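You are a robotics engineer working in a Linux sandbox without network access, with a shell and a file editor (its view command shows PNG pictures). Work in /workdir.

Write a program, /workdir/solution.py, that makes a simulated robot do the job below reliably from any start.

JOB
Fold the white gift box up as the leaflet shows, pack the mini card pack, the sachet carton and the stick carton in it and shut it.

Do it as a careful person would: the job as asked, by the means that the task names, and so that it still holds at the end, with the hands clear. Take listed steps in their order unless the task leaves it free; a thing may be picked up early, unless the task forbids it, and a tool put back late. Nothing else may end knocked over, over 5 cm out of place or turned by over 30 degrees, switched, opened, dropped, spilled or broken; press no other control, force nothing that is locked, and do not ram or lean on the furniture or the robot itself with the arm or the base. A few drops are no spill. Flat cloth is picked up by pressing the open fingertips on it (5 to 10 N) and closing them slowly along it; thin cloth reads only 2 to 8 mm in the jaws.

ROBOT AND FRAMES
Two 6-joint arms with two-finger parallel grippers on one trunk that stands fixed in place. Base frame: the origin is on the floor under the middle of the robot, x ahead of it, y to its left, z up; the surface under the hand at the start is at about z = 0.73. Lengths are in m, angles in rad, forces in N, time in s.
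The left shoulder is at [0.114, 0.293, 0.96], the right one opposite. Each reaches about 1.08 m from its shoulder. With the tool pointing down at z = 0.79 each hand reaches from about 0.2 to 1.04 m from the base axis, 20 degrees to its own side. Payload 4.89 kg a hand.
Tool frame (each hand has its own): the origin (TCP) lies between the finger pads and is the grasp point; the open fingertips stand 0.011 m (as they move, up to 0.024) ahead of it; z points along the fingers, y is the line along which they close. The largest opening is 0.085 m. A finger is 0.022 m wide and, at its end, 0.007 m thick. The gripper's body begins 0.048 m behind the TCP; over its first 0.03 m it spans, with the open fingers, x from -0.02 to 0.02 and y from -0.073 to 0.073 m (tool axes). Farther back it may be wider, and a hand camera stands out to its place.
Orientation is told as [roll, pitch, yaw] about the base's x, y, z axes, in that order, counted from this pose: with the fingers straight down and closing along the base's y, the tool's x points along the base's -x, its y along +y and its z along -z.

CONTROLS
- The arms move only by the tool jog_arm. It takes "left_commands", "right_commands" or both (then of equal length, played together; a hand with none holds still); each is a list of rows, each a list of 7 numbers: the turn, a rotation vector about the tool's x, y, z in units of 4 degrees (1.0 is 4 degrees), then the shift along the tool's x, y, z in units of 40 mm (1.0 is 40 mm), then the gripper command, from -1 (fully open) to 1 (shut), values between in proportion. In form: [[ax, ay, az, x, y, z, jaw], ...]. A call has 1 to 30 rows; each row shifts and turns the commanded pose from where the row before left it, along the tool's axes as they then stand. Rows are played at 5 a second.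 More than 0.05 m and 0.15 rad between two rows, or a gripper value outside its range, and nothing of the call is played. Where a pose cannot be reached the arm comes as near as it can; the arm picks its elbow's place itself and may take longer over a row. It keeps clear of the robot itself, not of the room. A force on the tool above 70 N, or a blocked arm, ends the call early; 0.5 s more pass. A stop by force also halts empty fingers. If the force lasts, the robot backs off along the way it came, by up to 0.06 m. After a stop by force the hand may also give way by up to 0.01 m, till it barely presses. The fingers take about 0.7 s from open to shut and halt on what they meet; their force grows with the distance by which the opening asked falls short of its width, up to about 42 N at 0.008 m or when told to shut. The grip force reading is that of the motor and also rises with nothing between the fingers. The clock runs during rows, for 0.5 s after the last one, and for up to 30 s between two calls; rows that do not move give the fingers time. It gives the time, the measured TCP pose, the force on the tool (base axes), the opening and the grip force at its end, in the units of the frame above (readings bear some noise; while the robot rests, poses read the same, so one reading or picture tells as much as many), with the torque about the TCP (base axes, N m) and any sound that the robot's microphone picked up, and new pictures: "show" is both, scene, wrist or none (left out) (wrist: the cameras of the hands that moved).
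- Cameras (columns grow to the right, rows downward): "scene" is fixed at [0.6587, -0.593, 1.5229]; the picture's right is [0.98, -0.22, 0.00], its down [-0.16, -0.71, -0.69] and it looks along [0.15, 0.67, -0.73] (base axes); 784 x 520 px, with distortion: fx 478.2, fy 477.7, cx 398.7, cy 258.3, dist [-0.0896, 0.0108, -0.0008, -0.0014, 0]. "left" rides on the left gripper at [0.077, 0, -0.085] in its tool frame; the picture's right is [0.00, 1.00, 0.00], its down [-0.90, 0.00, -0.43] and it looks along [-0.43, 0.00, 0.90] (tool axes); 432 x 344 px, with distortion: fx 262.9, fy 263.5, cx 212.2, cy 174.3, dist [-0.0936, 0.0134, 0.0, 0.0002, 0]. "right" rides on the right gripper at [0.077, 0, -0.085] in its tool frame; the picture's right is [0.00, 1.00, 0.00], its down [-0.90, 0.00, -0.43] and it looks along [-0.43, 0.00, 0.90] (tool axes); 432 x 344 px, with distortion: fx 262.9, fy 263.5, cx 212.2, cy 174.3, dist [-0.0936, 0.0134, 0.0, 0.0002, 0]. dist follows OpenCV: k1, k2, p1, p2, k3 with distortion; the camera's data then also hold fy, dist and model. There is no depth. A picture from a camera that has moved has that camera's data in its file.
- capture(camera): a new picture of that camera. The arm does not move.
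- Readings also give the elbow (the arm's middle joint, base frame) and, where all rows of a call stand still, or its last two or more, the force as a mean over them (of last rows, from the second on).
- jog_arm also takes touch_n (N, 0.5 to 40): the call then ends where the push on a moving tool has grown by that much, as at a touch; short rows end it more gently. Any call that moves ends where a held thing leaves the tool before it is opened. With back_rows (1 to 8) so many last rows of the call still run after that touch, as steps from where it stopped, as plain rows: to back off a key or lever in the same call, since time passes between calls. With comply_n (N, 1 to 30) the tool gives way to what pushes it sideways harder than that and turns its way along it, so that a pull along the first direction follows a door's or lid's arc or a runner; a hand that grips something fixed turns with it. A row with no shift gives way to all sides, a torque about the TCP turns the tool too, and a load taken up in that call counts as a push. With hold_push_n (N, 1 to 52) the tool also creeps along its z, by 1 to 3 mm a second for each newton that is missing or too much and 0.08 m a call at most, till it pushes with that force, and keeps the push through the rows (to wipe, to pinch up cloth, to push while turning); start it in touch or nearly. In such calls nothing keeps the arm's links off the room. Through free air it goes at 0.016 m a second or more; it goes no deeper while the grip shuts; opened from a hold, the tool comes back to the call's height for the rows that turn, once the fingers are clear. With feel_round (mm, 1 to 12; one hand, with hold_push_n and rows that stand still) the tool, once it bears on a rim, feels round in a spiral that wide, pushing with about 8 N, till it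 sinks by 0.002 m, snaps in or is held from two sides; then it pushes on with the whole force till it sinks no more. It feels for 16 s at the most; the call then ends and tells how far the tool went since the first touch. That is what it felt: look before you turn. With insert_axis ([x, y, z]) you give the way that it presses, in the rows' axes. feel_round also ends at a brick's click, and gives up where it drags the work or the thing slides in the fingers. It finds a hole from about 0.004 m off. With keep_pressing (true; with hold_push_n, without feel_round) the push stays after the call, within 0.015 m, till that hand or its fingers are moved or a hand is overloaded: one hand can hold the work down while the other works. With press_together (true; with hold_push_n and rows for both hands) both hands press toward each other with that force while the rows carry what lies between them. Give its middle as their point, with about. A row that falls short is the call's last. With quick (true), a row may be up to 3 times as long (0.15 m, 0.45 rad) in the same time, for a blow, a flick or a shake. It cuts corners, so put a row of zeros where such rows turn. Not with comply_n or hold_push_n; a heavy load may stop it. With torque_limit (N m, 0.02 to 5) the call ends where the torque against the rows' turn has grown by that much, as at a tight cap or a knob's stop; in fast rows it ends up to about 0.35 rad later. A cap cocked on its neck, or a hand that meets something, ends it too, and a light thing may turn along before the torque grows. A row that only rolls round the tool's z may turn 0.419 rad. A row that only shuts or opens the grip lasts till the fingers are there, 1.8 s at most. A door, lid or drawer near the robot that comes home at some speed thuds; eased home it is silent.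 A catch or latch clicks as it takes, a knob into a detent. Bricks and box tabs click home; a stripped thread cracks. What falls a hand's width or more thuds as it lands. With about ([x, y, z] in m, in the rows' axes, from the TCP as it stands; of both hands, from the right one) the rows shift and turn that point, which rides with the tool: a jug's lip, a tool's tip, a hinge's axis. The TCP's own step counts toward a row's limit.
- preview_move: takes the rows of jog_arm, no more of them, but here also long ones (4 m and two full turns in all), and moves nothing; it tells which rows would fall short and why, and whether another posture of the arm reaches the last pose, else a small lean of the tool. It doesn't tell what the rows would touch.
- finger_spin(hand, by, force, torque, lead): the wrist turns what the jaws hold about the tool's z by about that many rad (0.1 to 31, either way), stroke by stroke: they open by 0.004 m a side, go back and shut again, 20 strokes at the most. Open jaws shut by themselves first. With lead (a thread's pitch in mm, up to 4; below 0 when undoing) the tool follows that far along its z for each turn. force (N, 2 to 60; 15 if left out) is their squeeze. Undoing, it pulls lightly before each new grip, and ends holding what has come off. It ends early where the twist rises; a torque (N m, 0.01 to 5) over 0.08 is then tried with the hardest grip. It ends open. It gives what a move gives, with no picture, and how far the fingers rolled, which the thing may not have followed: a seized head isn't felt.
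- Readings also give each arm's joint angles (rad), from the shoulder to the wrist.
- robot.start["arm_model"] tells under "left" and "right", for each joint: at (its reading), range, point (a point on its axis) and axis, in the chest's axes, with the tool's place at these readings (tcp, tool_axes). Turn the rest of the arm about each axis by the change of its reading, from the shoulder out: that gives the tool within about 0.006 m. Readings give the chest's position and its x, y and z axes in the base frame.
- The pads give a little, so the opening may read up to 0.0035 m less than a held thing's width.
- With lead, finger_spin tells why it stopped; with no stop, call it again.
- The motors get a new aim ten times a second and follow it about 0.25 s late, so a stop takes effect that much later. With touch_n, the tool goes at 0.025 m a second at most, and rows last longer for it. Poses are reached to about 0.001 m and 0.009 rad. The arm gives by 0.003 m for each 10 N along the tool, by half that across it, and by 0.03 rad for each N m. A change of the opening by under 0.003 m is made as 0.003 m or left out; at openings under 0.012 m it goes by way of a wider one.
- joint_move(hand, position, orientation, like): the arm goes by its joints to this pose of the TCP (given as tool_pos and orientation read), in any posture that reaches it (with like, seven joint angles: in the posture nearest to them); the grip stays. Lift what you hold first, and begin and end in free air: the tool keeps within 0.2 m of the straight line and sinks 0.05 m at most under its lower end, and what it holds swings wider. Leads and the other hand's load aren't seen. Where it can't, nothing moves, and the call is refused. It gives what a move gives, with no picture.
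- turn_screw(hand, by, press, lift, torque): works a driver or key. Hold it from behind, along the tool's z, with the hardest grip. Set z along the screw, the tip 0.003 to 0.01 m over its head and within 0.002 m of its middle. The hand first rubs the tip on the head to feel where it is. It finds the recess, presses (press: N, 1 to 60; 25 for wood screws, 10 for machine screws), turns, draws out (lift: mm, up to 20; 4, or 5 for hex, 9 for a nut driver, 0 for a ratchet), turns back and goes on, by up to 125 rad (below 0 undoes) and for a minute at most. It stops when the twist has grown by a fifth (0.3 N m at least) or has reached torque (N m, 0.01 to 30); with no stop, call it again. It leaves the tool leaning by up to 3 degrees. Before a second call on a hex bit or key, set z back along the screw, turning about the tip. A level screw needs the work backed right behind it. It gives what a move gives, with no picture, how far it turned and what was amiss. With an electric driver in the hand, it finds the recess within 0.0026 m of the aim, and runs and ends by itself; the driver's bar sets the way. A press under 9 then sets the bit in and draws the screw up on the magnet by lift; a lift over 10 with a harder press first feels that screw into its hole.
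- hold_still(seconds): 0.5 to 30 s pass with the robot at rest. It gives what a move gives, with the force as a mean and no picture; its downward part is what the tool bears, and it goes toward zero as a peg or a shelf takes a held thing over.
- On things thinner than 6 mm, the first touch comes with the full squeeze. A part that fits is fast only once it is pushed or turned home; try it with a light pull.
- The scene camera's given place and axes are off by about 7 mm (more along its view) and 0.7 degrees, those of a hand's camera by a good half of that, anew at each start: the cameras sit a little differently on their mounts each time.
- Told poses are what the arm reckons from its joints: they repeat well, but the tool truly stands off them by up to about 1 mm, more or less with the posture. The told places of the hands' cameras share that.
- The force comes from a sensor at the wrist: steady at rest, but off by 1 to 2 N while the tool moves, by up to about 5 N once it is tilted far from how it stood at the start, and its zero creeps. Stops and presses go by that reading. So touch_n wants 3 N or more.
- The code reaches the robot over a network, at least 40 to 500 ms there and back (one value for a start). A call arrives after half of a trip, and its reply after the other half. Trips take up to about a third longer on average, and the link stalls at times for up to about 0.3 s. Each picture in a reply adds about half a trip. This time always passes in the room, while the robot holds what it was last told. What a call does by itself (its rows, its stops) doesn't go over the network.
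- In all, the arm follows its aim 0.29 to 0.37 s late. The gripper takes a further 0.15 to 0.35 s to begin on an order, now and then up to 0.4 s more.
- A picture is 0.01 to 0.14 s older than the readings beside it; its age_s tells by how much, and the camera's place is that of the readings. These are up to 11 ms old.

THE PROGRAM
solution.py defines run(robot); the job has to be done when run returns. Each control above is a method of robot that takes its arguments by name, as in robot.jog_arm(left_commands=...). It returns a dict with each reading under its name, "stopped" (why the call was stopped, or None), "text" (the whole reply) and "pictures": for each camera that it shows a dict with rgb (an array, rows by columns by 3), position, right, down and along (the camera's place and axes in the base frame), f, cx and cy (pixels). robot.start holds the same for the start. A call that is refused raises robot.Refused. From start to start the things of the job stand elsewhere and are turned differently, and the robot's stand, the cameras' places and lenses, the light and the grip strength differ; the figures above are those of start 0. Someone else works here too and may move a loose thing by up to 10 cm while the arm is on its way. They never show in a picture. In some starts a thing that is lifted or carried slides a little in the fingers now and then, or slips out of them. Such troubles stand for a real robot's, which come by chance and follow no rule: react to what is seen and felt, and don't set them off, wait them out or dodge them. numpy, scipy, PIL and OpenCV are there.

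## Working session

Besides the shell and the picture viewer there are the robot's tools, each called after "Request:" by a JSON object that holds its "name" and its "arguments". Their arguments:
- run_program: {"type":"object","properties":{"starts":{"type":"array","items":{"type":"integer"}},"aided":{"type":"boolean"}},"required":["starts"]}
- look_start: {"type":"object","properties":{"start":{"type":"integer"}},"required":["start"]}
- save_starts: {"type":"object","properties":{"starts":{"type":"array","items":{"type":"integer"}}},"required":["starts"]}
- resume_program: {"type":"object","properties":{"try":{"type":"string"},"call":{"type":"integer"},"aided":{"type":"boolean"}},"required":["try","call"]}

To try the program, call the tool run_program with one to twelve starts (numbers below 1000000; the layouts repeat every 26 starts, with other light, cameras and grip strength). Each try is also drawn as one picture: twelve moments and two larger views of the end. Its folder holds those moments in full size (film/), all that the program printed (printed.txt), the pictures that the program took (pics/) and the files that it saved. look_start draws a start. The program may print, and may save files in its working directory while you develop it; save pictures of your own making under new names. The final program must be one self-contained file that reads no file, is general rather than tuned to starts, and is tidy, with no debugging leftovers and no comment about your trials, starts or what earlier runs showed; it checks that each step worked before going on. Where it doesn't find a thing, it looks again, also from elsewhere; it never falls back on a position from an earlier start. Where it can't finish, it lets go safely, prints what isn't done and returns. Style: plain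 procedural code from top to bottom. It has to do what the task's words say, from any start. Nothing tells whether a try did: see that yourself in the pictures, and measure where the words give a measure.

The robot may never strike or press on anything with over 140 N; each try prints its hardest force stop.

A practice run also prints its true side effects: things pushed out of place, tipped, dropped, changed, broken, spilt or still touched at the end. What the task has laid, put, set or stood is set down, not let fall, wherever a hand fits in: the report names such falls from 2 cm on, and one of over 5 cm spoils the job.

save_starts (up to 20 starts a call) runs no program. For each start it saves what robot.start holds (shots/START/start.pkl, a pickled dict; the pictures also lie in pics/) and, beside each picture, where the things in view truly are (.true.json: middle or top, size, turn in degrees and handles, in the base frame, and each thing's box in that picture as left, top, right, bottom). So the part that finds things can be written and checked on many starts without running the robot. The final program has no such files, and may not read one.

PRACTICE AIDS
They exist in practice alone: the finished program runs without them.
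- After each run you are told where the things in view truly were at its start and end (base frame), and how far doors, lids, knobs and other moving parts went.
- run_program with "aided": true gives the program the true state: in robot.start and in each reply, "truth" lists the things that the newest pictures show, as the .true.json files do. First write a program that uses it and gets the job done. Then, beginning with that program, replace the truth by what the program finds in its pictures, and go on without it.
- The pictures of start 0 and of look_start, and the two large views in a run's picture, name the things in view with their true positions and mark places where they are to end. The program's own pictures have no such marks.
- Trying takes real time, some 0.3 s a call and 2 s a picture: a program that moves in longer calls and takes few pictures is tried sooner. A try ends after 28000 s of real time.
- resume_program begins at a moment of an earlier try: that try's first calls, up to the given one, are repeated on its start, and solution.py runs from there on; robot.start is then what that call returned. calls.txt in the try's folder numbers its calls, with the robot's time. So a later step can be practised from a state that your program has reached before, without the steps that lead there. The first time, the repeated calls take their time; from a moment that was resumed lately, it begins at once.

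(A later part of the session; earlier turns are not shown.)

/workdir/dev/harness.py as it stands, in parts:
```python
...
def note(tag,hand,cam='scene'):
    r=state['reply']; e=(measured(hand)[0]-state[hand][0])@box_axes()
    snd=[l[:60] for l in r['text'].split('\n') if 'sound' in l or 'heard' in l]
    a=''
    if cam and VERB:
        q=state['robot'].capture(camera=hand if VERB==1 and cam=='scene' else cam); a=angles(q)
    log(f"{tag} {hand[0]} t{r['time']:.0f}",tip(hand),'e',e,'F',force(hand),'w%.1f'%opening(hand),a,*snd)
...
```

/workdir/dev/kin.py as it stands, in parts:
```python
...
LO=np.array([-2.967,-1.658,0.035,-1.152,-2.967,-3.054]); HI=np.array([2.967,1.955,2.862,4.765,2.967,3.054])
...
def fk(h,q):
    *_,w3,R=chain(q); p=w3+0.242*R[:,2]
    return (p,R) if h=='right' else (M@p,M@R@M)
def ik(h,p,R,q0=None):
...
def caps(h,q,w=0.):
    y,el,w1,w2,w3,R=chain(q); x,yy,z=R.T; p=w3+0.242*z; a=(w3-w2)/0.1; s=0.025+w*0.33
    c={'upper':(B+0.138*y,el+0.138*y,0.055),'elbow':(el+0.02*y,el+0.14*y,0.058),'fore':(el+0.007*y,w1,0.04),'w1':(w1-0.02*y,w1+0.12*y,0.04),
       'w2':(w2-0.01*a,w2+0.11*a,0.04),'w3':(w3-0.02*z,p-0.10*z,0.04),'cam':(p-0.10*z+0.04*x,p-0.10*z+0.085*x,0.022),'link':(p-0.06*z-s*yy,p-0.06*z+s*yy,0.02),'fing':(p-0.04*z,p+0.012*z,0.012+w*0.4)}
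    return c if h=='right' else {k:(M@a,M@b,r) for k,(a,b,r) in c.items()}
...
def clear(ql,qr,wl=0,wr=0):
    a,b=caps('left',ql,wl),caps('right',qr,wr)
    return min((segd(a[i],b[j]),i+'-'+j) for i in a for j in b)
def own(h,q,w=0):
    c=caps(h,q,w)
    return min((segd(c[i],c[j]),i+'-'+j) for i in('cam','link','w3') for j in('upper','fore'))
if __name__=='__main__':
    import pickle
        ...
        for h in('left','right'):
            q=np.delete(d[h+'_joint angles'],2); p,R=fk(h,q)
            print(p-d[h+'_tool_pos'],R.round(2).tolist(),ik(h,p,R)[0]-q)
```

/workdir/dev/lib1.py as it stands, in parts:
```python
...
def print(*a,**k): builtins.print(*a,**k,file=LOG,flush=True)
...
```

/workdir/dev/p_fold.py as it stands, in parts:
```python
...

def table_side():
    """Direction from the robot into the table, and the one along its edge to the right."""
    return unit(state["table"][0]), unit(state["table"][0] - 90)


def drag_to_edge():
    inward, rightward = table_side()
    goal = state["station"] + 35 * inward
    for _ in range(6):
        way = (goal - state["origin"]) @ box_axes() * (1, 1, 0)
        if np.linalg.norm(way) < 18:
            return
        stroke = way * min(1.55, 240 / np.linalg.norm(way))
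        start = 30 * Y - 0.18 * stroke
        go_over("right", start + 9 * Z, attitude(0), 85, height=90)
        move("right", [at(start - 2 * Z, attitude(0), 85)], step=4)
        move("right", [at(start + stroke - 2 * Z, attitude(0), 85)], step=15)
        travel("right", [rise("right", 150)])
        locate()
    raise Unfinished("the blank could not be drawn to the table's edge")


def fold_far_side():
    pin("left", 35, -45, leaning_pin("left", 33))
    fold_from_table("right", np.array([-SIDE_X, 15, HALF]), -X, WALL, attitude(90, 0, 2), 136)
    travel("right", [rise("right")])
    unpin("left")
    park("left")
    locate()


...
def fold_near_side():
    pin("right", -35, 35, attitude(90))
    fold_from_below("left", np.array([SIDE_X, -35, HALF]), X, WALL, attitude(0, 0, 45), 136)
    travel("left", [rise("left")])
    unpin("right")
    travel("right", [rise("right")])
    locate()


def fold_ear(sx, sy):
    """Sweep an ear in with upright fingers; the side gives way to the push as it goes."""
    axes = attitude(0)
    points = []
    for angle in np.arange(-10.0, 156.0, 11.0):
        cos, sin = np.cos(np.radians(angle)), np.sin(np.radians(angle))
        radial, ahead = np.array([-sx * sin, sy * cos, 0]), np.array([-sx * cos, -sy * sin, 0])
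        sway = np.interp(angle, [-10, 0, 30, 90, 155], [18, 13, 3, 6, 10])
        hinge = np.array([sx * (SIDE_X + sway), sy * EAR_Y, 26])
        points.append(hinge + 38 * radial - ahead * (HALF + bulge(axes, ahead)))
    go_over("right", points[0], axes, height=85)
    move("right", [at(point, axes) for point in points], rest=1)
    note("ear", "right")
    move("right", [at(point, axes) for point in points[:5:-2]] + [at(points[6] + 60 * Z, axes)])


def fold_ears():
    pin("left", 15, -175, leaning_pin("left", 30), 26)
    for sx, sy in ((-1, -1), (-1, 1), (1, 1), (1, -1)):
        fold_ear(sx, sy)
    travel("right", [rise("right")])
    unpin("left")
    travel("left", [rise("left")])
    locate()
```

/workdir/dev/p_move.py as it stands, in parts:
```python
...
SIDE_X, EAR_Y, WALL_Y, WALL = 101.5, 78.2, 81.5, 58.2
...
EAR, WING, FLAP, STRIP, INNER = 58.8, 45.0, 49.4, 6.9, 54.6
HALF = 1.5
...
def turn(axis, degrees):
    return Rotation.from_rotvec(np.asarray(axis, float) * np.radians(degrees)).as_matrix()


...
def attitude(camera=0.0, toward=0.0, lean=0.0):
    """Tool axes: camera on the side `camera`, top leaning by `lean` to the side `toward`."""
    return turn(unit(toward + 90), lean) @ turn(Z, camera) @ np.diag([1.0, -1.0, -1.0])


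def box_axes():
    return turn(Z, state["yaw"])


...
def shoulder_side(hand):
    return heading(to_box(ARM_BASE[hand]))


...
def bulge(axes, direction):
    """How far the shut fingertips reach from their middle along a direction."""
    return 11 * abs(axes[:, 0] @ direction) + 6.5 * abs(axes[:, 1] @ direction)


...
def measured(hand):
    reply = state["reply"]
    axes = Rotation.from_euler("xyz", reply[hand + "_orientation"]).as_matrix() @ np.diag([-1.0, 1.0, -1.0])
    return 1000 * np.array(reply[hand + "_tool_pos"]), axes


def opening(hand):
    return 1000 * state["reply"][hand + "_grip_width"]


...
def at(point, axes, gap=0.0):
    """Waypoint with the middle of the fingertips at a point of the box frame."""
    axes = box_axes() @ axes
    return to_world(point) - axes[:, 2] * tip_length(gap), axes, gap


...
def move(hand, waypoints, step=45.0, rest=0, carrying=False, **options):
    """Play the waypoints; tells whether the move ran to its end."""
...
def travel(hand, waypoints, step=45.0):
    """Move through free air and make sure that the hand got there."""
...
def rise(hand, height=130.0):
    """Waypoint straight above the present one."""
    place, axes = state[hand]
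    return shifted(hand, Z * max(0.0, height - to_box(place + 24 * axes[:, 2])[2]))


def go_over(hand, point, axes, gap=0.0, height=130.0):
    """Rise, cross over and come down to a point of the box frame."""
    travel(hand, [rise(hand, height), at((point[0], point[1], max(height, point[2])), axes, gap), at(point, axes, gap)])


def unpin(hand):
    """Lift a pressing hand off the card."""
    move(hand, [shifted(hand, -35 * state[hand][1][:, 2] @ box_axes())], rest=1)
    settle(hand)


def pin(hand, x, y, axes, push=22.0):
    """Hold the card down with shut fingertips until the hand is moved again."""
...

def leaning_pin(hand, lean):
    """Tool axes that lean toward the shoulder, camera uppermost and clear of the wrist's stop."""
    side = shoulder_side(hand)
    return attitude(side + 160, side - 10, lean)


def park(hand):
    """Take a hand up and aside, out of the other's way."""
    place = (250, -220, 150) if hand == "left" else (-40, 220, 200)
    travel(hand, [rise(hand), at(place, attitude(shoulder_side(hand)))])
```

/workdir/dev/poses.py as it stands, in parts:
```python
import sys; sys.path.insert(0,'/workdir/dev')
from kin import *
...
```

```bash
cd /workdir; cat > dev/mock.py <<'E'
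"dev/mock.py stages  : kinematic dry run; prints per stage worst stretch L (max 817), |q6|, clearance"
import sys,os,pickle; sys.path.insert(0,'/workdir/dev'); os.chdir('/workdir')
from kin import *
import kin
CASES={'S':((792,102),179,(0,575)),'S+':((800,60),198,(0,600)),'S-':((750,40),161,(0,560)),'T1':((554,-578),133,(-45,622)),'T20':((515,-587),153,(-45,605)),'T-':((570,-570),117,(-45,640)),'T22':((756,-331),134,(-45,610))}
class F:
    def __matmul__(s,o): return 10.
    def __getitem__(s,i): return 20.
    __array_ufunc__=None
class Robot:
    def __init__(s,turned):
        d=pickle.load(open(f'shots/{1 if turned else 24}/start.pkl','rb')); s.q={h:np.delete(d[h+'_joint angles'],2) for h in('left','right')}
        s.P={h:fk(h,s.q[h]) for h in s.q}; s.w={h:0.085 for h in s.q}; s.t=0; s.reset(); s.start=s.rep()
    def reset(s): s.m={'Ll':0,'Lr':0,'q6':0,'lim':9,'c':(9,''),'own':(9,''),'z':(9,''),'dq':0}
    def rep(s):
        r={'stopped':None,'text':'','time':s.t}
        for h,(p,R) in s.P.items():
            r.update({h+'_tool_pos':p,h+'_orientation':Rot.from_matrix(R@np.diag([-1.,1,-1])).as_euler('xyz'),h+'_force':np.zeros(3),h+'_grip_width':s.w[h],h+'_joint angles':np.insert(s.q[h],2,0)})
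        return r
    def jog_arm(s,left_commands=None,right_commands=None,**k):
        C={h:c for h,c in(('left',left_commands),('right',right_commands)) if c}; n=max(map(len,C.values())); assert n<=30; m=s.m
        for i in range(n):
            for h,c in C.items():
                r=np.array(c[i]); p,R=s.P[h]; assert np.linalg.norm(r[3:6])*.04<=.05 and np.linalg.norm(r[:3])*np.radians(4)<=.15,r
                s.P[h]=p+R@r[3:6]*.04,R@Rot.from_rotvec(r[:3]*4,degrees=True).as_matrix(); s.w[h]=(1-r[6])*.0425
                q,L=ik(h,*s.P[h],s.q[h]); m['dq']=max(m['dq'],abs(q-s.q[h]).max()); s.q[h]=q; m['L'+h[0]]=max(m['L'+h[0]],L); m['q6']=max(m['q6'],abs(q[5]))
                m['lim']=min(m['lim'],(q-LO)[:5].min(),(HI-q)[:5].min(),q[4],np.pi-q[4]); m['own']=min(m['own'],own(h,q,s.w[h]))
                for nm,(a,b,rr) in caps(h,q,s.w[h]).items():
                    if nm in('fing','upper'): continue
                    for e in(a,b):
                        fl=0.73 if e[:2]@s.inw>s.edge-rr else 0.80 if e[0]<0.17+rr else 0
                        m['z']=min(m['z'],(e[2]-rr-fl,h[0]+nm))
            m['c']=min(m['c'],clear(s.q['left'],s.q['right'],s.w['left'],s.w['right']))
        s.t+=n*.2+.8; return s.rep()
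    def hold_still(s,seconds): return s.rep()
def dry(stages,only=None):
    res={}
    for name,(p,yaw,tab) in CASES.items():
        if only and name not in only: continue
        g={}
        for part in('move','see','fold','pack','lid'):
            if os.path.exists(f'dev/p_{part}.py'): exec(open(f'dev/p_{part}.py').read(),g)
        st=g['state']; rb=Robot(tab[0]!=0); rb.inw=g['unit'](tab[0])[:2]; rb.edge=tab[1]/1000
        st.update(robot=rb,reply=rb.start,origin=np.r_[p,730.],yaw=yaw,table=tab)
        for h in('left','right'): g['settle'](h); st[h+'_gap']=85.
        inw,rw=g['table_side'](); st['station']=inw*(tab[1]+65)+rw*(120 if tab[0]==0 else st['origin']@rw+20)+[0,0,730]
        def locate(*a,**k):
            if cur[0]=='drag_to_edge': st['origin']=st['station']+35*inw
        cur=['']; g.update(locate=locate,note=lambda*a,**k:None,force=lambda h:F(),print=lambda*a:None)
        if os.path.exists('dev/mock_extra.py'): exec(open('dev/mock_extra.py').read(),g)
        for s in stages:
            cur[0]=s; rb.reset(); t=rb.t; g[s](); m=rb.m
            f=lambda v,lim:f"{v[0]*1000:.0f}{v[1]}" if v[0]<lim else ''
            res.setdefault(s,[]).append(f"{name} {m['Ll']*1000:.0f}/{m['Lr']*1000:.0f} "+' '.join(x for x in[f"q6={np.degrees(m['q6']):.0f}" if m['q6']>2.9 else '',f"lim{np.degrees(m['lim']):.0f}" if m['lim']<.2 else '',f"dq{np.degrees(m['dq']):.0f}" if m['dq']>.35 else '',f(m['c'],.05),f(m['own'],.04),f(m['z'],.02)] if x))
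        res.setdefault('time',[]).append('%.0f'%rb.t)
    for s,v in res.items(): print(s,' | '.join(v))
if __name__=='__main__': dry(sys.argv[1].split(','),sys.argv[2].split(',') if len(sys.argv)>2 else None)
E
python dev/mock.py drag_to_edge,fold_far_side,square_up,fold_near_side,fold_ears; python - <<'E'
import sys; sys.path.insert(0,'/workdir/dev')
from kin import *
print(clear(np.radians([63,44,92,176,102,13]),np.radians([-38,20,136,157,90,-83])))
E
```

```text
drag_to_edge S 0/818 lim-2 dq31 | S+ 0/811 dq20 | S- 0/742  | T1 0/465  | T20 0/465  | T- 0/465  | T22 0/590 
fold_far_side S 525/736 -28cam-cam | S+ 543/775 13cam-link | S- 521/693 3cam-link | T1 765/492 -17cam-link | T20 753/483 -15cam-link | T- 788/489 -14cam-link | T22 696/652 -17cam-link
square_up S 0/724  | S+ 0/762  | S- 0/683  | T1 0/481  | T20 0/470  | T- 0/479  | T22 0/643 
fold_near_side S 505/652 -2lw2 | S+ 520/674  | S- 497/638 -0lw2 | T1 682/413 14w2-upper -22lw2 | T20 683/386 -17w2-upper -21lw2 | T- 741/435 31w2-upper -22lw2 | T22 652/590 
fold_ears S 462/729 5cam-cam | S+ 474/751 5cam-cam | S- 455/716 5cam-cam | T1 728/489 lim-1 2cam-cam 33cam-upper | T20 720/456 lim-5 -16w2-upper 7cam-upper | T- 743/513 lim2 2cam-cam | T22 703/703 -9w3-link
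time 127 | 127 | 127 | 124 | 124 | 125 | 126
(np.float64(0.03298210135236742), 'w3-upper')
```

```bash
cd /workdir; sed -i 's/0.80 if e\[0\]<0.17+rr/0.80 if e[0]<0.19+rr/' dev/mock.py; python - <<'E'
s=open('dev/p_move.py').read()
s=s.replace('''def leaning_pin(hand, lean):
    """Tool axes that lean toward the shoulder, camera uppermost and clear of the wrist's stop."""
    side = shoulder_side(hand)
    return attitude(side + 160, side - 10, lean)''','''def leaning_left(lean, toward=-45.0):
    """Axes for the left hand that lean to the near front, camera up and clear of the wrist's stop."""
    return attitude(max(toward + 180, 125) if shoulder_side("left") > -35 else 125, toward, lean)''')
s=s.replace('''    return attitude(max(toward + 180, 125) if shoulder_side("left") > -35 else 125, toward, lean)''','''    return attitude(min(toward + 180, shoulder_side("left") + 165), toward, lean)''')
open('dev/p_move.py','w').write(s)
s=open('dev/p_fold.py').read()
s=s.replace("start = 30 * Y - 0.18 * stroke","start = 70 * rightward @ box_axes() - 0.15 * stroke")
s=s.replace('''    pin("left", 35, -45, leaning_pin("left", 33))
''','''    travel("right", [rise("right"), at((-175, 15, 130), attitude(90))])
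    pin("left", 35, -45, leaning_left(33, shoulder_side("left") - 15))
''')
s=s.replace("attitude(0, 0, 45), 136)","attitude(-40, -40, 45), 136)")
s=s.replace('pin("left", 15, -175, leaning_pin("left", 30), 26)','pin("left", 10, -186, leaning_left(35, -60), 26)')
s=s.replace('''    axes = attitude(0)
    points = []''','''    axes = attitude(90, 160, 20) if sx > 0 else attitude(90)
    points = []''')
s=s.replace('''        hinge = np.array([sx * (SIDE_X + sway), sy * EAR_Y, 26])
        points.append(hinge + 38 * radial - ahead * (HALF + bulge(axes, ahead)))''','''        hinge = np.array([sx * (SIDE_X + sway), sy * EAR_Y, 26])
        overhang = max(0.0, 30 * (axes[:, 2] @ ahead) / axes[2, 2])
        points.append(hinge + 38 * radial - ahead * (HALF + bulge(axes, ahead) + overhang))''')
open('dev/p_fold.py','w').write(s)
E
python dev/mock.py drag_to_edge,fold_far_side,square_up,fold_near_side,fold_ears
```

```text
drag_to_edge S 0/790  | S+ 0/775  | S- 0/722  | T1 0/465  | T20 0/465  | T- 0/465  | T22 0/558 
fold_far_side S 528/746  | S+ 545/787  | S- 524/703  | T1 768/503  | T20 755/494  | T- 791/499  | T22 699/661 
square_up S 0/724  | S+ 0/762  | S- 0/683  | T1 0/481  | T20 0/470  | T- 0/479  | T22 0/643 
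fold_near_side S 445/652  | S+ 463/674  | S- 435/638 -25lw2 | T1 670/413  | T20 666/386  | T- 741/435  | T22 652/590 
fold_ears S 440/726 29cam-w3 | S+ 463/748 29cam-w3 | S- 426/713 29cam-w3 | T1 756/486 lim10 29cam-w3 | T20 742/453 lim7 29cam-w3 | T- 773/510 29cam-w3 | T22 780/701 29cam-w3
time 128 | 128 | 127 | 125 | 125 | 125 | 126
```

```bash
cd /workdir; dev/mk fold_near_side,fold_ears 20 square_up
```

```text
resume 020_start1 ['27', '63.1', 's', 'jog_arm']
```

Request:
{"name": "resume_program", "arguments": {"try": "020_start1", "call": 27, "aided": true}}

```text
start 1: the program ran to its end; ended at 142 s after 34 calls; force stops 0; side effects: gift box on the floor; picture: runs/021_start1/film.png
truly, at the start (base frame, m): white gift box middle [0.554, -0.578, 0.731], turned 133.0 degrees; mini card pack middle [0.801, -0.339, 0.742], turned 2.0 degrees; white gift box inside top [0.553, -0.579, 0.733], turned 133.0 degrees; sachet carton middle [0.798, -0.259, 0.742], turned 1.0 degrees; stick carton middle [0.803, -0.406, 0.742], turned 3.0 degrees; white gift box back wall middle [0.473, -0.654, 0.731], turned to -0.0 degrees (shut 90.0, open 0.0); white gift box right back ear middle [0.386, -0.556, 0.731], turned to 0.0 degrees (shut 90.0, open 0.0); white gift box right side middle [0.464, -0.483, 0.731], turned to 0.0 degrees (shut 90.0, open 0.0); white gift box lid middle [0.397, -0.726, 0.731], turned to 0.0 degrees (shut 90.0, open 0.0); white gift box left back ear middle [0.565, -0.746, 0.731], turned to 0.0 degrees (shut 90.0, open 0.0); white gift box right lid wing middle [0.312, -0.641, 0.731], turned to 0.0 degrees (shut 90.0, open 0.0); white gift box left side middle [0.644, -0.673, 0.731], turned to 0.0 degrees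 (shut 90.0, open 0.0); white gift box front wall middle [0.635, -0.502, 0.731], turned to -0.0 degrees (shut 90.0, open 0.0); white gift box left lid wing middle [0.476, -0.815, 0.731], turned to 0.0 degrees (shut 90.0, open 0.0); white gift box right front ear middle [0.543, -0.409, 0.731], turned to -0.0 degrees (shut 90.0, open 0.0); white gift box wall top middle [0.658, -0.479, 0.731], turned to -0.0 degrees (shut 90.0, open 0.0)
truly, at the end (base frame, m): white gift box middle [0.684, -0.28, 0.002], turned 122.0 degrees; mini card pack middle [0.801, -0.339, 0.742], turned 2.0 degrees; white gift box inside top [0.683, -0.28, 0.003], turned 122.0 degrees; sachet carton middle [0.798, -0.259, 0.742], turned 1.0 degrees; stick carton middle [0.803, -0.406, 0.742], turned 3.0 degrees; gift tray middle [0.8, -0.327, 0.736], turned 2.0 degrees
truly, parts that move: white gift box back wall turns from 90 (shut) to 0 (open) degrees: -0 at the start, -0.4 to 0.1 on the way, 0 at the end; white gift box right back ear turns from 90 (shut) to 0 (open) degrees: 0 at the start, 0 to 0.3 on the way, 0.2 at the end; white gift box right side turns from 90 (shut) to 0 (open) degrees: 0 at the start, 0 to 129.9 on the way, 67.8 at the end; white gift box lid turns from 90 (shut) to 0 (open) degrees: 0 at the start, -0.1 to 0.1 on the way, -0 at the end; white gift box left back ear turns from 90 (shut) to 0 (open) degrees: 0 at the start, -2.9 to 0.2 on the way, -1.5 at the end; white gift box right lid wing turns from 90 (shut) to 0 (open) degrees: 0 at the start, 0 to 0.1 on the way, 0.1 at the end; white gift box left side turns from 90 (shut) to 0 (open) degrees: 0 at the start, 0 to 136.1 on the way, 53 at the end; white gift box front wall turns from 90 (shut) to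 0 (open) degrees: -0 at the start, -0.1 to 0.2 on the way, -0.1 at the end
```

```bash
cd /workdir; dev/last
```

```text
== fold_near_side t63
folded l t77 [75.5 -35.1 34.5] e [-0.1 -0.2 1.2] F [3. 1.6 2.5] w0.0 rs:130 ls:72 lbe:-1 lfe:-1
 loc [-2. -0.6] -0.3 rs:69 ls:72 lbe:-1 lfe:-1
== fold_ears t85
ear r t102 [-83.4 -48.3 25.9] e [1.2 0.5 -0.1] F [1.3 -1.1 -2.5] w0.0 lfe:149 ls:66 rs:69
ear r t113 [-83.4 55. 26.8] e [1. 5.7 0.8] F [3. 17.9 1.7] w0.0 ls:32 lfe:79 rs:68
ear r t124 [84.7 49.5 25.3] e [-0.4 0.8 -0.7] F [-0.8 0.4 0.2] w0.0 wt:1 lfe:79 lbe:-2 ls:53
ear r t134 [84. -48.6 25.2] e [-0.6 0.3 -0.8] F [-0.3 -0. -0.1] w0.0 wt:1 lfe:79 rs:68 ls:53
 heard: thud, thud
 loc [8.4 -322.6] -13.0 
```

View /workdir/runs/021_start1/film.png

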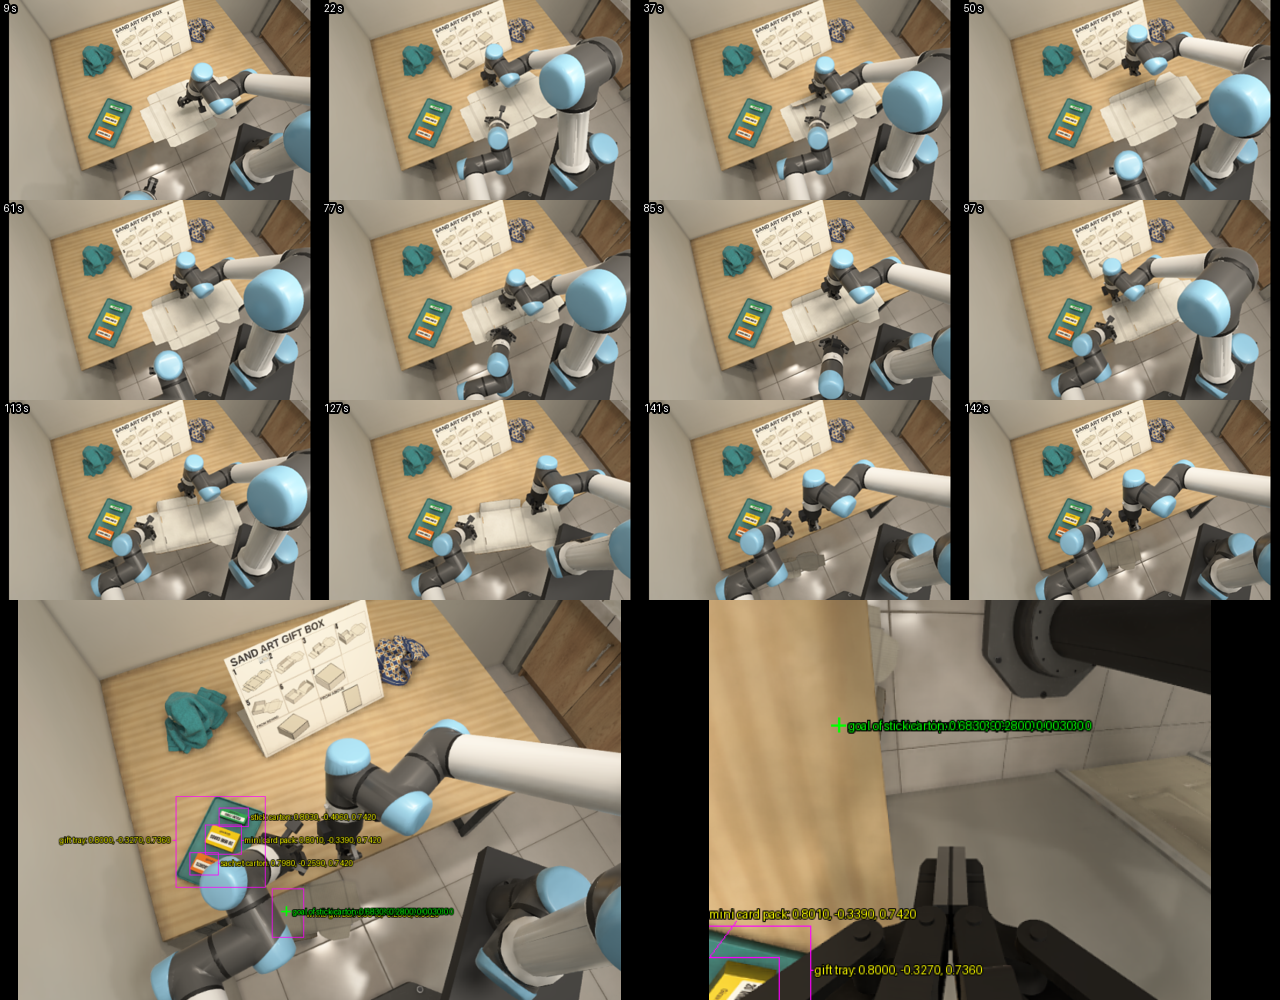

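```bash
cd /workdir; python - <<'E'
s=open('dev/p_fold.py').read()
a=s.index("def fold_ear(")
s=s[:a]+'''def fold_ear(hand, sx, sy, axes):
    """Sweep an ear in with shut fingers; the side gives way to the push as it goes."""
    points = []
    for angle in np.arange(-15.0, 151.0, 11.0):
        cos, sin = np.cos(np.radians(angle)), np.sin(np.radians(angle))
        radial, ahead = np.array([-sx * sin, sy * cos, 0]), np.array([-sx * cos, -sy * sin, 0])
        sway = np.interp(angle, [-15, 0, 30, 90, 150], [26, 18, 5, 5, 6])
        height = np.interp(angle, [90, 130], [26, 16])
        overhang = max(0.0, 30 * (axes[:, 2] @ ahead) / axes[2, 2])
        hinge = np.array([sx * (SIDE_X + sway), sy * EAR_Y, height])
        points.append(hinge + 40 * radial - ahead * (HALF + bulge(axes, ahead) + overhang))
    go_over(hand, points[0], axes, height=90)
    move(hand, [at(point, axes) for point in points], rest=1)
    note("ear", hand)
    move(hand, [at(point, axes) for point in points[:5:-2]] + [at(points[6] + 65 * Z, axes)])


def fold_ears():
    travel("right", [rise("right"), at((-140, -110, 130), attitude(90))])
    pin("left", 30, -35, leaning_left(35), 26)
    fold_ear("right", -1, -1, attitude(100))
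    fold_ear("right", -1, 1, attitude(90))
    fold_ear("right", 1, 1, attitude(90, 135, 20))
    travel("right", [at((-40, 130, 130), attitude(90))])
    unpin("left")
    park("left")
    locate()
    pin("right", -10, 45, attitude(90), 26)
    fold_ear("left", 1, -1, attitude(shoulder_side("left") + 165, -70, 28))
    locate()


def fork(pitch):
    """Axes of the left hand as it straddles the front wall, closing across it."""
    return turn(X, pitch) @ attitude(0, 0, 24)


def raise_front():
    axes = attitude(-25, -25, 50)
    hinge = np.array([0, -WALL_Y, HALF])
    points = []
    for angle in np.radians(np.arange(0, 91, 7.5)):
        radial, ahead = np.cos(angle) * -Y + np.sin(angle) * Z, np.cos(angle) * Z + np.sin(angle) * Y
        under = 15 * np.cos(angle) + HALF + bulge(axes, ahead)
        points.append(hinge + 88 * X + np.interp(angle, [0, 1.57], [85, 48]) * radial - under * ahead)
    go_over("left", points[0] + (45, 0, -8), axes, height=90)
    move("left", [at(points[0] - 8 * Z, axes)] + [at(point, axes) for point in points], rest=1)
    note("front", "left")
    move("left", [at(point, axes) for point in points[:3:-2]] + [at(points[4] + 50 * X, axes)])
    note("front", "left")


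def roll_front():
    gap = 44.0
    path = []
    for pitch, height in ((62, 40), (50, 40), (38, 38), (26, 36), (14, 32), (4, 26), (0, 20)):
        axes = fork(pitch)
        across = axes[:, 1] * np.sign(axes[1, 1])
        outer = np.array([25, -WALL_Y - HALF, height]) - Y * max(0.0, 11 * abs(axes[1, 0]))
        path.append((outer + across * gap / 2, axes))
    first, axes = path[0]
    start = first + (0, -62, -8)
    travel("left", [at(start + (90, -10, 10), axes, gap), at(start, axes, gap)])
    move("left", [at(first, axes, gap)], step=10, rest=1)
    note("fork", "left")
    for point, axes in path[1:]:
        move("left", [at(point, axes, gap)], step=10, rest=1)
        note("fork", "left")
    for gap in (30, 20, 12, 6, 0):
        move("left", [at((25, -WALL_Y - HALF + max(gap, 10) / 2, 20), axes, gap)], rest=2)
        note("pinch", "left")
    move("left", [at((25, -WALL_Y + 3.5, 20), axes, 35)], rest=3)
    note("open", "left")

'''
s=s.replace("attitude(90, 0, 2), 136)","attitude(90, 0, 2), 140)").replace("attitude(-40, -40, 45), 136)","attitude(-40, -40, 45), 146)")
open('dev/p_fold.py','w').write(s)
E
python dev/mock.py drag_to_edge,fold_far_side,square_up,fold_near_side,fold_ears,raise_front,roll_front | tail -5
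```

```text
fold_near_side S 449/652  | S+ 467/674  | S- 439/638 -25lw2 | T1 675/413  | T20 670/386  | T- 741/435  | T22 652/590 
fold_ears S 500/739 44cam-w3 | S+ 519/761 45cam-w3 | S- 489/726 43cam-w3 | T1 745/500 lim4 40cam-w3 | T20 737/469 lim2 40cam-w3 | T- 759/524 lim7 40cam-w3 | T22 723/710 40cam-w3
raise_front S 443/0  | S+ 464/0  | S- 431/0  | T1 724/0  | T20 714/0  | T- 739/0  | T22 717/0 
roll_front S 548/0 40link-w3 | S+ 566/0 40link-w3 | S- 537/0 40link-w3 | T1 766/0 38w2-w2 | T20 763/0 28w2-w2 | T- 777/0 40link-w3 | T22 741/0 40link-w3
time 177 | 177 | 177 | 176 | 175 | 176 | 177
```

```bash
cd /workdir; sed -i 's/attitude(90, 135, 20))/attitude(90, 180, 24))/; s/pin("right", -10, 45, attitude(90), 26)/pin("right", -30, 40, attitude(90, 150, 8), 26)/' dev/p_fold.py; python dev/mock.py drag_to_edge,fold_far_side,square_up,fold_near_side,fold_ears,raise_front,roll_front S,T1,T20| tail -4; dev/mk fold_near_side,fold_ears,raise_front,roll_front 20 square_up
```

```text
fold_ears S 500/739 17cam-w3 | T1 745/500 25cam-w3 | T20 737/469 lim9 25cam-w3
raise_front S 443/0  | T1 724/0  | T20 714/0 
roll_front S 548/0  | T1 766/0  | T20 763/0 
time 177 | 176 | 175
resume 020_start1 ['27', '63.1', 's', 'jog_arm']
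```

Request:
{"name": "resume_program", "arguments": {"try": "020_start1", "call": 27, "aided": true}}

```text
start 1: the program ran to its end; ended at 207 s after 68 calls; force stops 0; side effects: gift box is still touched; gift box roll is still touched; gift box inner is still touched; picture: runs/022_start1/film.png
truly, at the start (base frame, m): white gift box middle [0.554, -0.578, 0.731], turned 133.0 degrees; mini card pack middle [0.801, -0.339, 0.742], turned 2.0 degrees; white gift box inside top [0.553, -0.579, 0.733], turned 133.0 degrees; sachet carton middle [0.798, -0.259, 0.742], turned 1.0 degrees; stick carton middle [0.803, -0.406, 0.742], turned 3.0 degrees; white gift box back wall middle [0.473, -0.654, 0.731], turned to -0.0 degrees (shut 90.0, open 0.0); white gift box right back ear middle [0.386, -0.556, 0.731], turned to 0.0 degrees (shut 90.0, open 0.0); white gift box right side middle [0.464, -0.483, 0.731], turned to 0.0 degrees (shut 90.0, open 0.0); white gift box lid middle [0.397, -0.726, 0.731], turned to 0.0 degrees (shut 90.0, open 0.0); white gift box left back ear middle [0.565, -0.746, 0.731], turned to 0.0 degrees (shut 90.0, open 0.0); white gift box right lid wing middle [0.312, -0.641, 0.731], turned to 0.0 degrees (shut 90.0, open 0.0); white gift box left side middle [0.644, -0.673, 0.731], turned to 0.0 degrees (shut 90.0, open 0.0); white gift box front wall middle [0.635, -0.502, 0.731], turned to -0.0 degrees (shut 90.0, open 0.0); white gift box left lid wing middle [0.476, -0.815, 0.731], turned to 0.0 degrees (shut 90.0, open 0.0); white gift box right front ear middle [0.543, -0.409, 0.731], turned to -0.0 degrees (shut 90.0, open 0.0); white gift box wall top middle [0.658, -0.479, 0.731], turned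 to -0.0 degrees (shut 90.0, open 0.0)
truly, at the end (base frame, m): white gift box middle [0.465, -0.52, 0.731], turned 135.0 degrees; mini card pack middle [0.801, -0.339, 0.742], turned 2.0 degrees; white gift box inside top [0.463, -0.521, 0.733], turned 135.0 degrees; sachet carton middle [0.798, -0.259, 0.742], turned 1.0 degrees; stick carton middle [0.803, -0.406, 0.742], turned 3.0 degrees; white gift box inner wall middle [0.503, -0.482, 0.811], turned to -39.9 degrees (shut 90.0, open 0.0); white gift box wall top middle [0.497, -0.488, 0.781], turned to -18.1 degrees (shut 90.0, open 0.0); white gift box front wall middle [0.51, -0.475, 0.755], turned to 127.2 degrees (shut 90.0, open 0.0); white gift box back wall middle [0.386, -0.599, 0.732], turned to 0.2 degrees (shut 90.0, open 0.0); white gift box left back ear middle [0.485, -0.653, 0.772], turned to 86.6 degrees (shut 90.0, open 0.0); white gift box right front ear middle [0.419, -0.4, 0.76], turned to 149.4 degrees (shut 90.0, open 0.0); white gift box left side middle [0.553, -0.609, 0.748], turned to 35.4 degrees (shut 90.0, open 0.0); white gift box right side middle [0.376, -0.432, 0.748], turned to 35.4 degrees (shut 90.0, open 0.0); white gift box left front ear middle [0.584, -0.565, 0.76], turned to 149.4 degrees (shut 90.0, open 0.0); white gift box right back ear middle [0.33, -0.501, 0.772], turned to 83.9 degrees (shut 90.0, open 0.0); white gift box lid middle [0.312, -0.673, 0.732], turned to -0.2 degrees (shut 90.0, open 0.0)
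truly, parts that move: white gift box back wall turns from 90 (shut) to 0 (open) degrees: -0 at the start, -0 to 0.2 on the way, 0.2 at the end; white gift box right back ear turns from 90 (shut) to 0 (open) degrees: 0 at the start, -2.6 to 157 on the way, 83.9 at the end; white gift box right side turns from 90 (shut) to 0 (open) degrees: 0 at the start, 0 to 135.9 on the way, 35.4 at the end; white gift box lid turns from 90 (shut) to 0 (open) degrees: 0 at the start, -0.2 to 0 on the way, -0.2 at the end; white gift box left back ear turns from 90 (shut) to 0 (open) degrees: 0 at the start, -1.1 to 161.8 on the way, 86.6 at the end; white gift box right lid wing turns from 90 (shut) to 0 (open) degrees: 0 at the start, 0 to 0.1 on the way, 0.1 at the end; white gift box left side turns from 90 (shut) to 0 (open) degrees: 0 at the start, 0 to 92.2 on the way, 35.4 at the end; white gift box front wall turns from 90 (shut) to 0 (open) degrees: -0 at the start, -0 to 134.4 on the way, 127.2 at the end
```

```bash
cd /workdir; dev/last
```

```text
== fold_near_side t63
folded l t78 [71.9 -35.4 32.2] e [0.9 -0.5 2.9] F [5.5 0.1 3.4] w0.0 rs:136 rfe:-3 ls:72 lbe:-1 rbe:-3 lfe:-1
 loc [-2.3 -0.1] -0.3 rs:72 rfe:-1 ls:72 lbe:-1 rbe:-1 lfe:-1
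== fold_ears t85
ear r t104 [-76. -51. 17.3] e [-0.2 -0.5 1.3] F [0.6 -2.7 3.9] w0.0 lfe:160 ls:92 rs:72 rfe:-1 rbe:-1
ear r t115 [-76.9 49.5 16.8] e [-0.3 -0.4 0.8] F [0.6 0.8 2.8] w0.0 lbe:162 ls:87 rs:72 rfe:-1 lfe:85 rbe:-1
ear r t125 [76.2 49.6 16.1] e [-0.7 0. 0.2] F [-0.9 0.4 -0.5] w0.0 rbe:157 rs:69 rfe:-1 lfe:85 ls:72
 loc [-5.4 3.8] -0.0 lbe:87 rbe:84 ls:72 rs:68 rfe:-1 lfe:85
ear l t154 [77.2 -50.2 16.4] e [0.2 -0.6 0.4] F [-0.5 -0.9 2.] w0.0 rfe:153 lbe:87 rs:74 ls:72 rbe:84 lfe:85
 loc [-0.2 -0.1] 0.0 rfe:82 ls:72 rbe:84 lfe:85 rs:71
== raise_front t157
front l t169 [87.5 -92.2 50.9] e [-0.4 -0.3 1.4] F [-1.3 -3.1 0.9] w0.0 rfe:90 ls:72 wt:2 rs:70 iw:1 fw:90 rbe:84 lfe:90
front l t172 [137.3 -157.5 14.8] e [-0.7 0. -0.3] F [-0.4 -0.2 -0.6] w0.0 ls:72 rfe:82 rbe:84 lfe:85 fw:44 rs:70 iw:1 wt:1
== roll_front t172
fork l t178 [25.2 -78.8 63.] e [0.1 -2.3 3.7] F [-1.8 -6. 7.8] w43.5 iw:-39 wt:-20 fw:94 lbe:87 rfe:100 ls:72 rbe:84 lfe:101 rs:70
fork l t180 [25.3 -75.1 61.7] e [0.2 -3. 4.8] F [-1.1 -5.3 8.5] w43.5 iw:-38 wt:-16 fw:98 lbe:87 rfe:115 ls:70 lfe:119 rbe:84 rs:68
fork l t182 [24.8 -71.1 58.1] e [-0.1 -2.8 6.5] F [-1.3 -3.9 11.8] w43.5 iw:-38 wt:-15 fw:106 lbe:87 rfe:141 ls:66 lfe:144 rs:65 rbe:84
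fork l t184 [24.9 -68. 56.7] e [-0. -3. 11.1] F [0.3 -5.1 19.2] w43.5 iw:-37 wt:-12 fw:111 rfe:152 ls:62 lfe:153 rs:62 rbe:84
fork l t186 [24.6 -64.8 51.4] e [-0.3 -2.2 14.1] F [1.3 -3. 23.3] w43.5 iw:-43 wt:-12 fw:122 rfe:160 ls:49 rs:49 lfe:160 rbe:84
fork l t188 [24.5 -62.4 48.1] e [-0.5 -1.4 20.5] F [3.9 -3. 34.8] w44.0 iw:-49 wt:-7 fw:129 rfe:155 ls:37 rs:37 lfe:155 rbe:84
fork l t190 [24.4 -59.2 45.7] e [-0.6 1.3 25.6] F [3. 3.3 41.1] w44.8 iw:-52 wt:-6 fw:133 rfe:147 ls:26 rs:26 lfe:147 rbe:84
pinch l t192 [24.3 -54.2 44.3] e [-0.9 12.8 23.9] F [-6.6 28.1 37.4] w34.3 iw:-42 wt:-13 fw:134 rfe:141 ls:18 rs:18 lfe:141 rbe:84
pinch l t194 [24.4 -57.4 50.4] e [-0.7 14.5 30.2] F [-5.8 30.5 46.5] w24.8 iw:-30 wt:-12 fw:125 rfe:135 ls:25 rs:25 lfe:135 rbe:84
pinch l t197 [24.6 -64.4 56.1] e [-0.6 11.7 36.1] F [-6.1 25.7 54.6] w16.7 iw:-20 wt:-8 fw:114 rfe:122 ls:31 rs:32 lfe:122 rbe:84
pinch l t200 [24.8 -68. 58.4] e [-0.5 9.2 38.6] F [-2.7 20.1 60.2] w9.7 iw:-14 wt:-4 fw:107 rfe:111 ls:36 rs:36 lfe:111 rbe:84
pinch l t202 [24.7 -69.9 59.9] e [-0.5 7.6 40.2] F [1.6 15.1 66.6] w6.5 iw:-3 wt:-5 fw:102 rfe:105 ls:39 rs:39 lfe:105 rbe:84
open l t207 [24.2 -65. 48.2] e [-0.9 11.9 27.6] F [-4.9 25.1 44.9] w40.0 iw:-40 wt:-18 fw:127 rfe:150 ls:36 rs:36 lfe:150 rbe:84
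```

```bash
cd /workdir; python - <<'E'
s=open('dev/p_fold.py').read()
a=s.index("def roll_front(")
s=s[:a]+'''def straddle(outer, inner, lean=24.0):
    """Tip middle, axes and opening that put the left fingertips on two (y, z) points."""
    span = np.subtract(inner, outer)
    pitch = np.degrees(np.arctan2(span[1], span[0]))
    middle = np.append(25.0, np.add(inner, outer) / 2) + turn(X, pitch) @ Z * 11 * np.sin(np.radians(lean))
    return middle, turn(X, pitch) @ attitude(0, 0, lean), float(np.linalg.norm(span))


def roll_front():
    path = []
    for angle in np.arange(0.0, 181.0, 7.5):
        half, full = np.radians(angle / 2), np.radians(angle)
        inner = (np.array([-WALL_Y, WALL + HALF]) + STRIP * np.array([np.sin(half), np.cos(half)])
                 + 41 * np.array([np.sin(full), np.cos(full)]) + HALF * np.array([-np.cos(full), np.sin(full)]))
        outer = np.array([min(-WALL_Y - HALF, inner[0] - np.interp(angle, [0, 45, 90, 180], [38, 33, 0, 0])), 0.0])
        outer[1] = inner[1] - (inner[0] - outer[0]) * np.tan(np.radians(np.interp(angle, [0, 45, 90, 130], [55, 55, 22, 0])))
        path.append(straddle(outer, inner))
    first, axes, gap = path[0]
    start = first + (0, -92, -34)
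    travel("left", [at(start + (90, -10, 10), axes, gap), at(start, axes, gap)])
    move("left", [at(first + (0, -45, -8), axes, gap), at(first, axes, gap)], step=10, rest=1)
    note("fork", "left")
    for k in range(1, 25, 3):
        move("left", [at(*pose) for pose in path[k:k + 3]], step=3, rest=1)
        note("fork", "left")
    middle, axes, gap = path[-1]
    move("left", [at(middle, axes, 0)], rest=2)
    note("pinch", "left")
    move("left", [at(middle, axes, 30)], rest=3)
    note("open", "left")

'''
s=s.replace('''def fork(pitch):
    """Axes of the left hand as it straddles the front wall, closing across it."""
    return turn(X, pitch) @ attitude(0, 0, 24)


''','')
open('dev/p_fold.py','w').write(s)
E
python dev/mock.py drag_to_edge,fold_far_side,square_up,fold_near_side,fold_ears,raise_front,roll_front | tail -2; dev/mk roll_front 22 raise_front
```

```text
roll_front S 546/0  | S+ 563/0  | S- 535/0  | T1 765/0  | T20 762/0  | T- 776/0  | T22 756/0 
time 182 | 182 | 181 | 180 | 179 | 180 | 181
resume 022_start1 ['67', '171.5', 's', 'jog_arm']
```

```bash
cd /workdir; ls; ls dev
```

```text
dev
pics
runs
shots
solution.py
start0
harness.py
kin.py
last
lay.py
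lib0.py
lib1.py
m1.png
m2.png
mk
mock.py
mont.py
p_fold.py
p_move.py
poses.py
util.py
```

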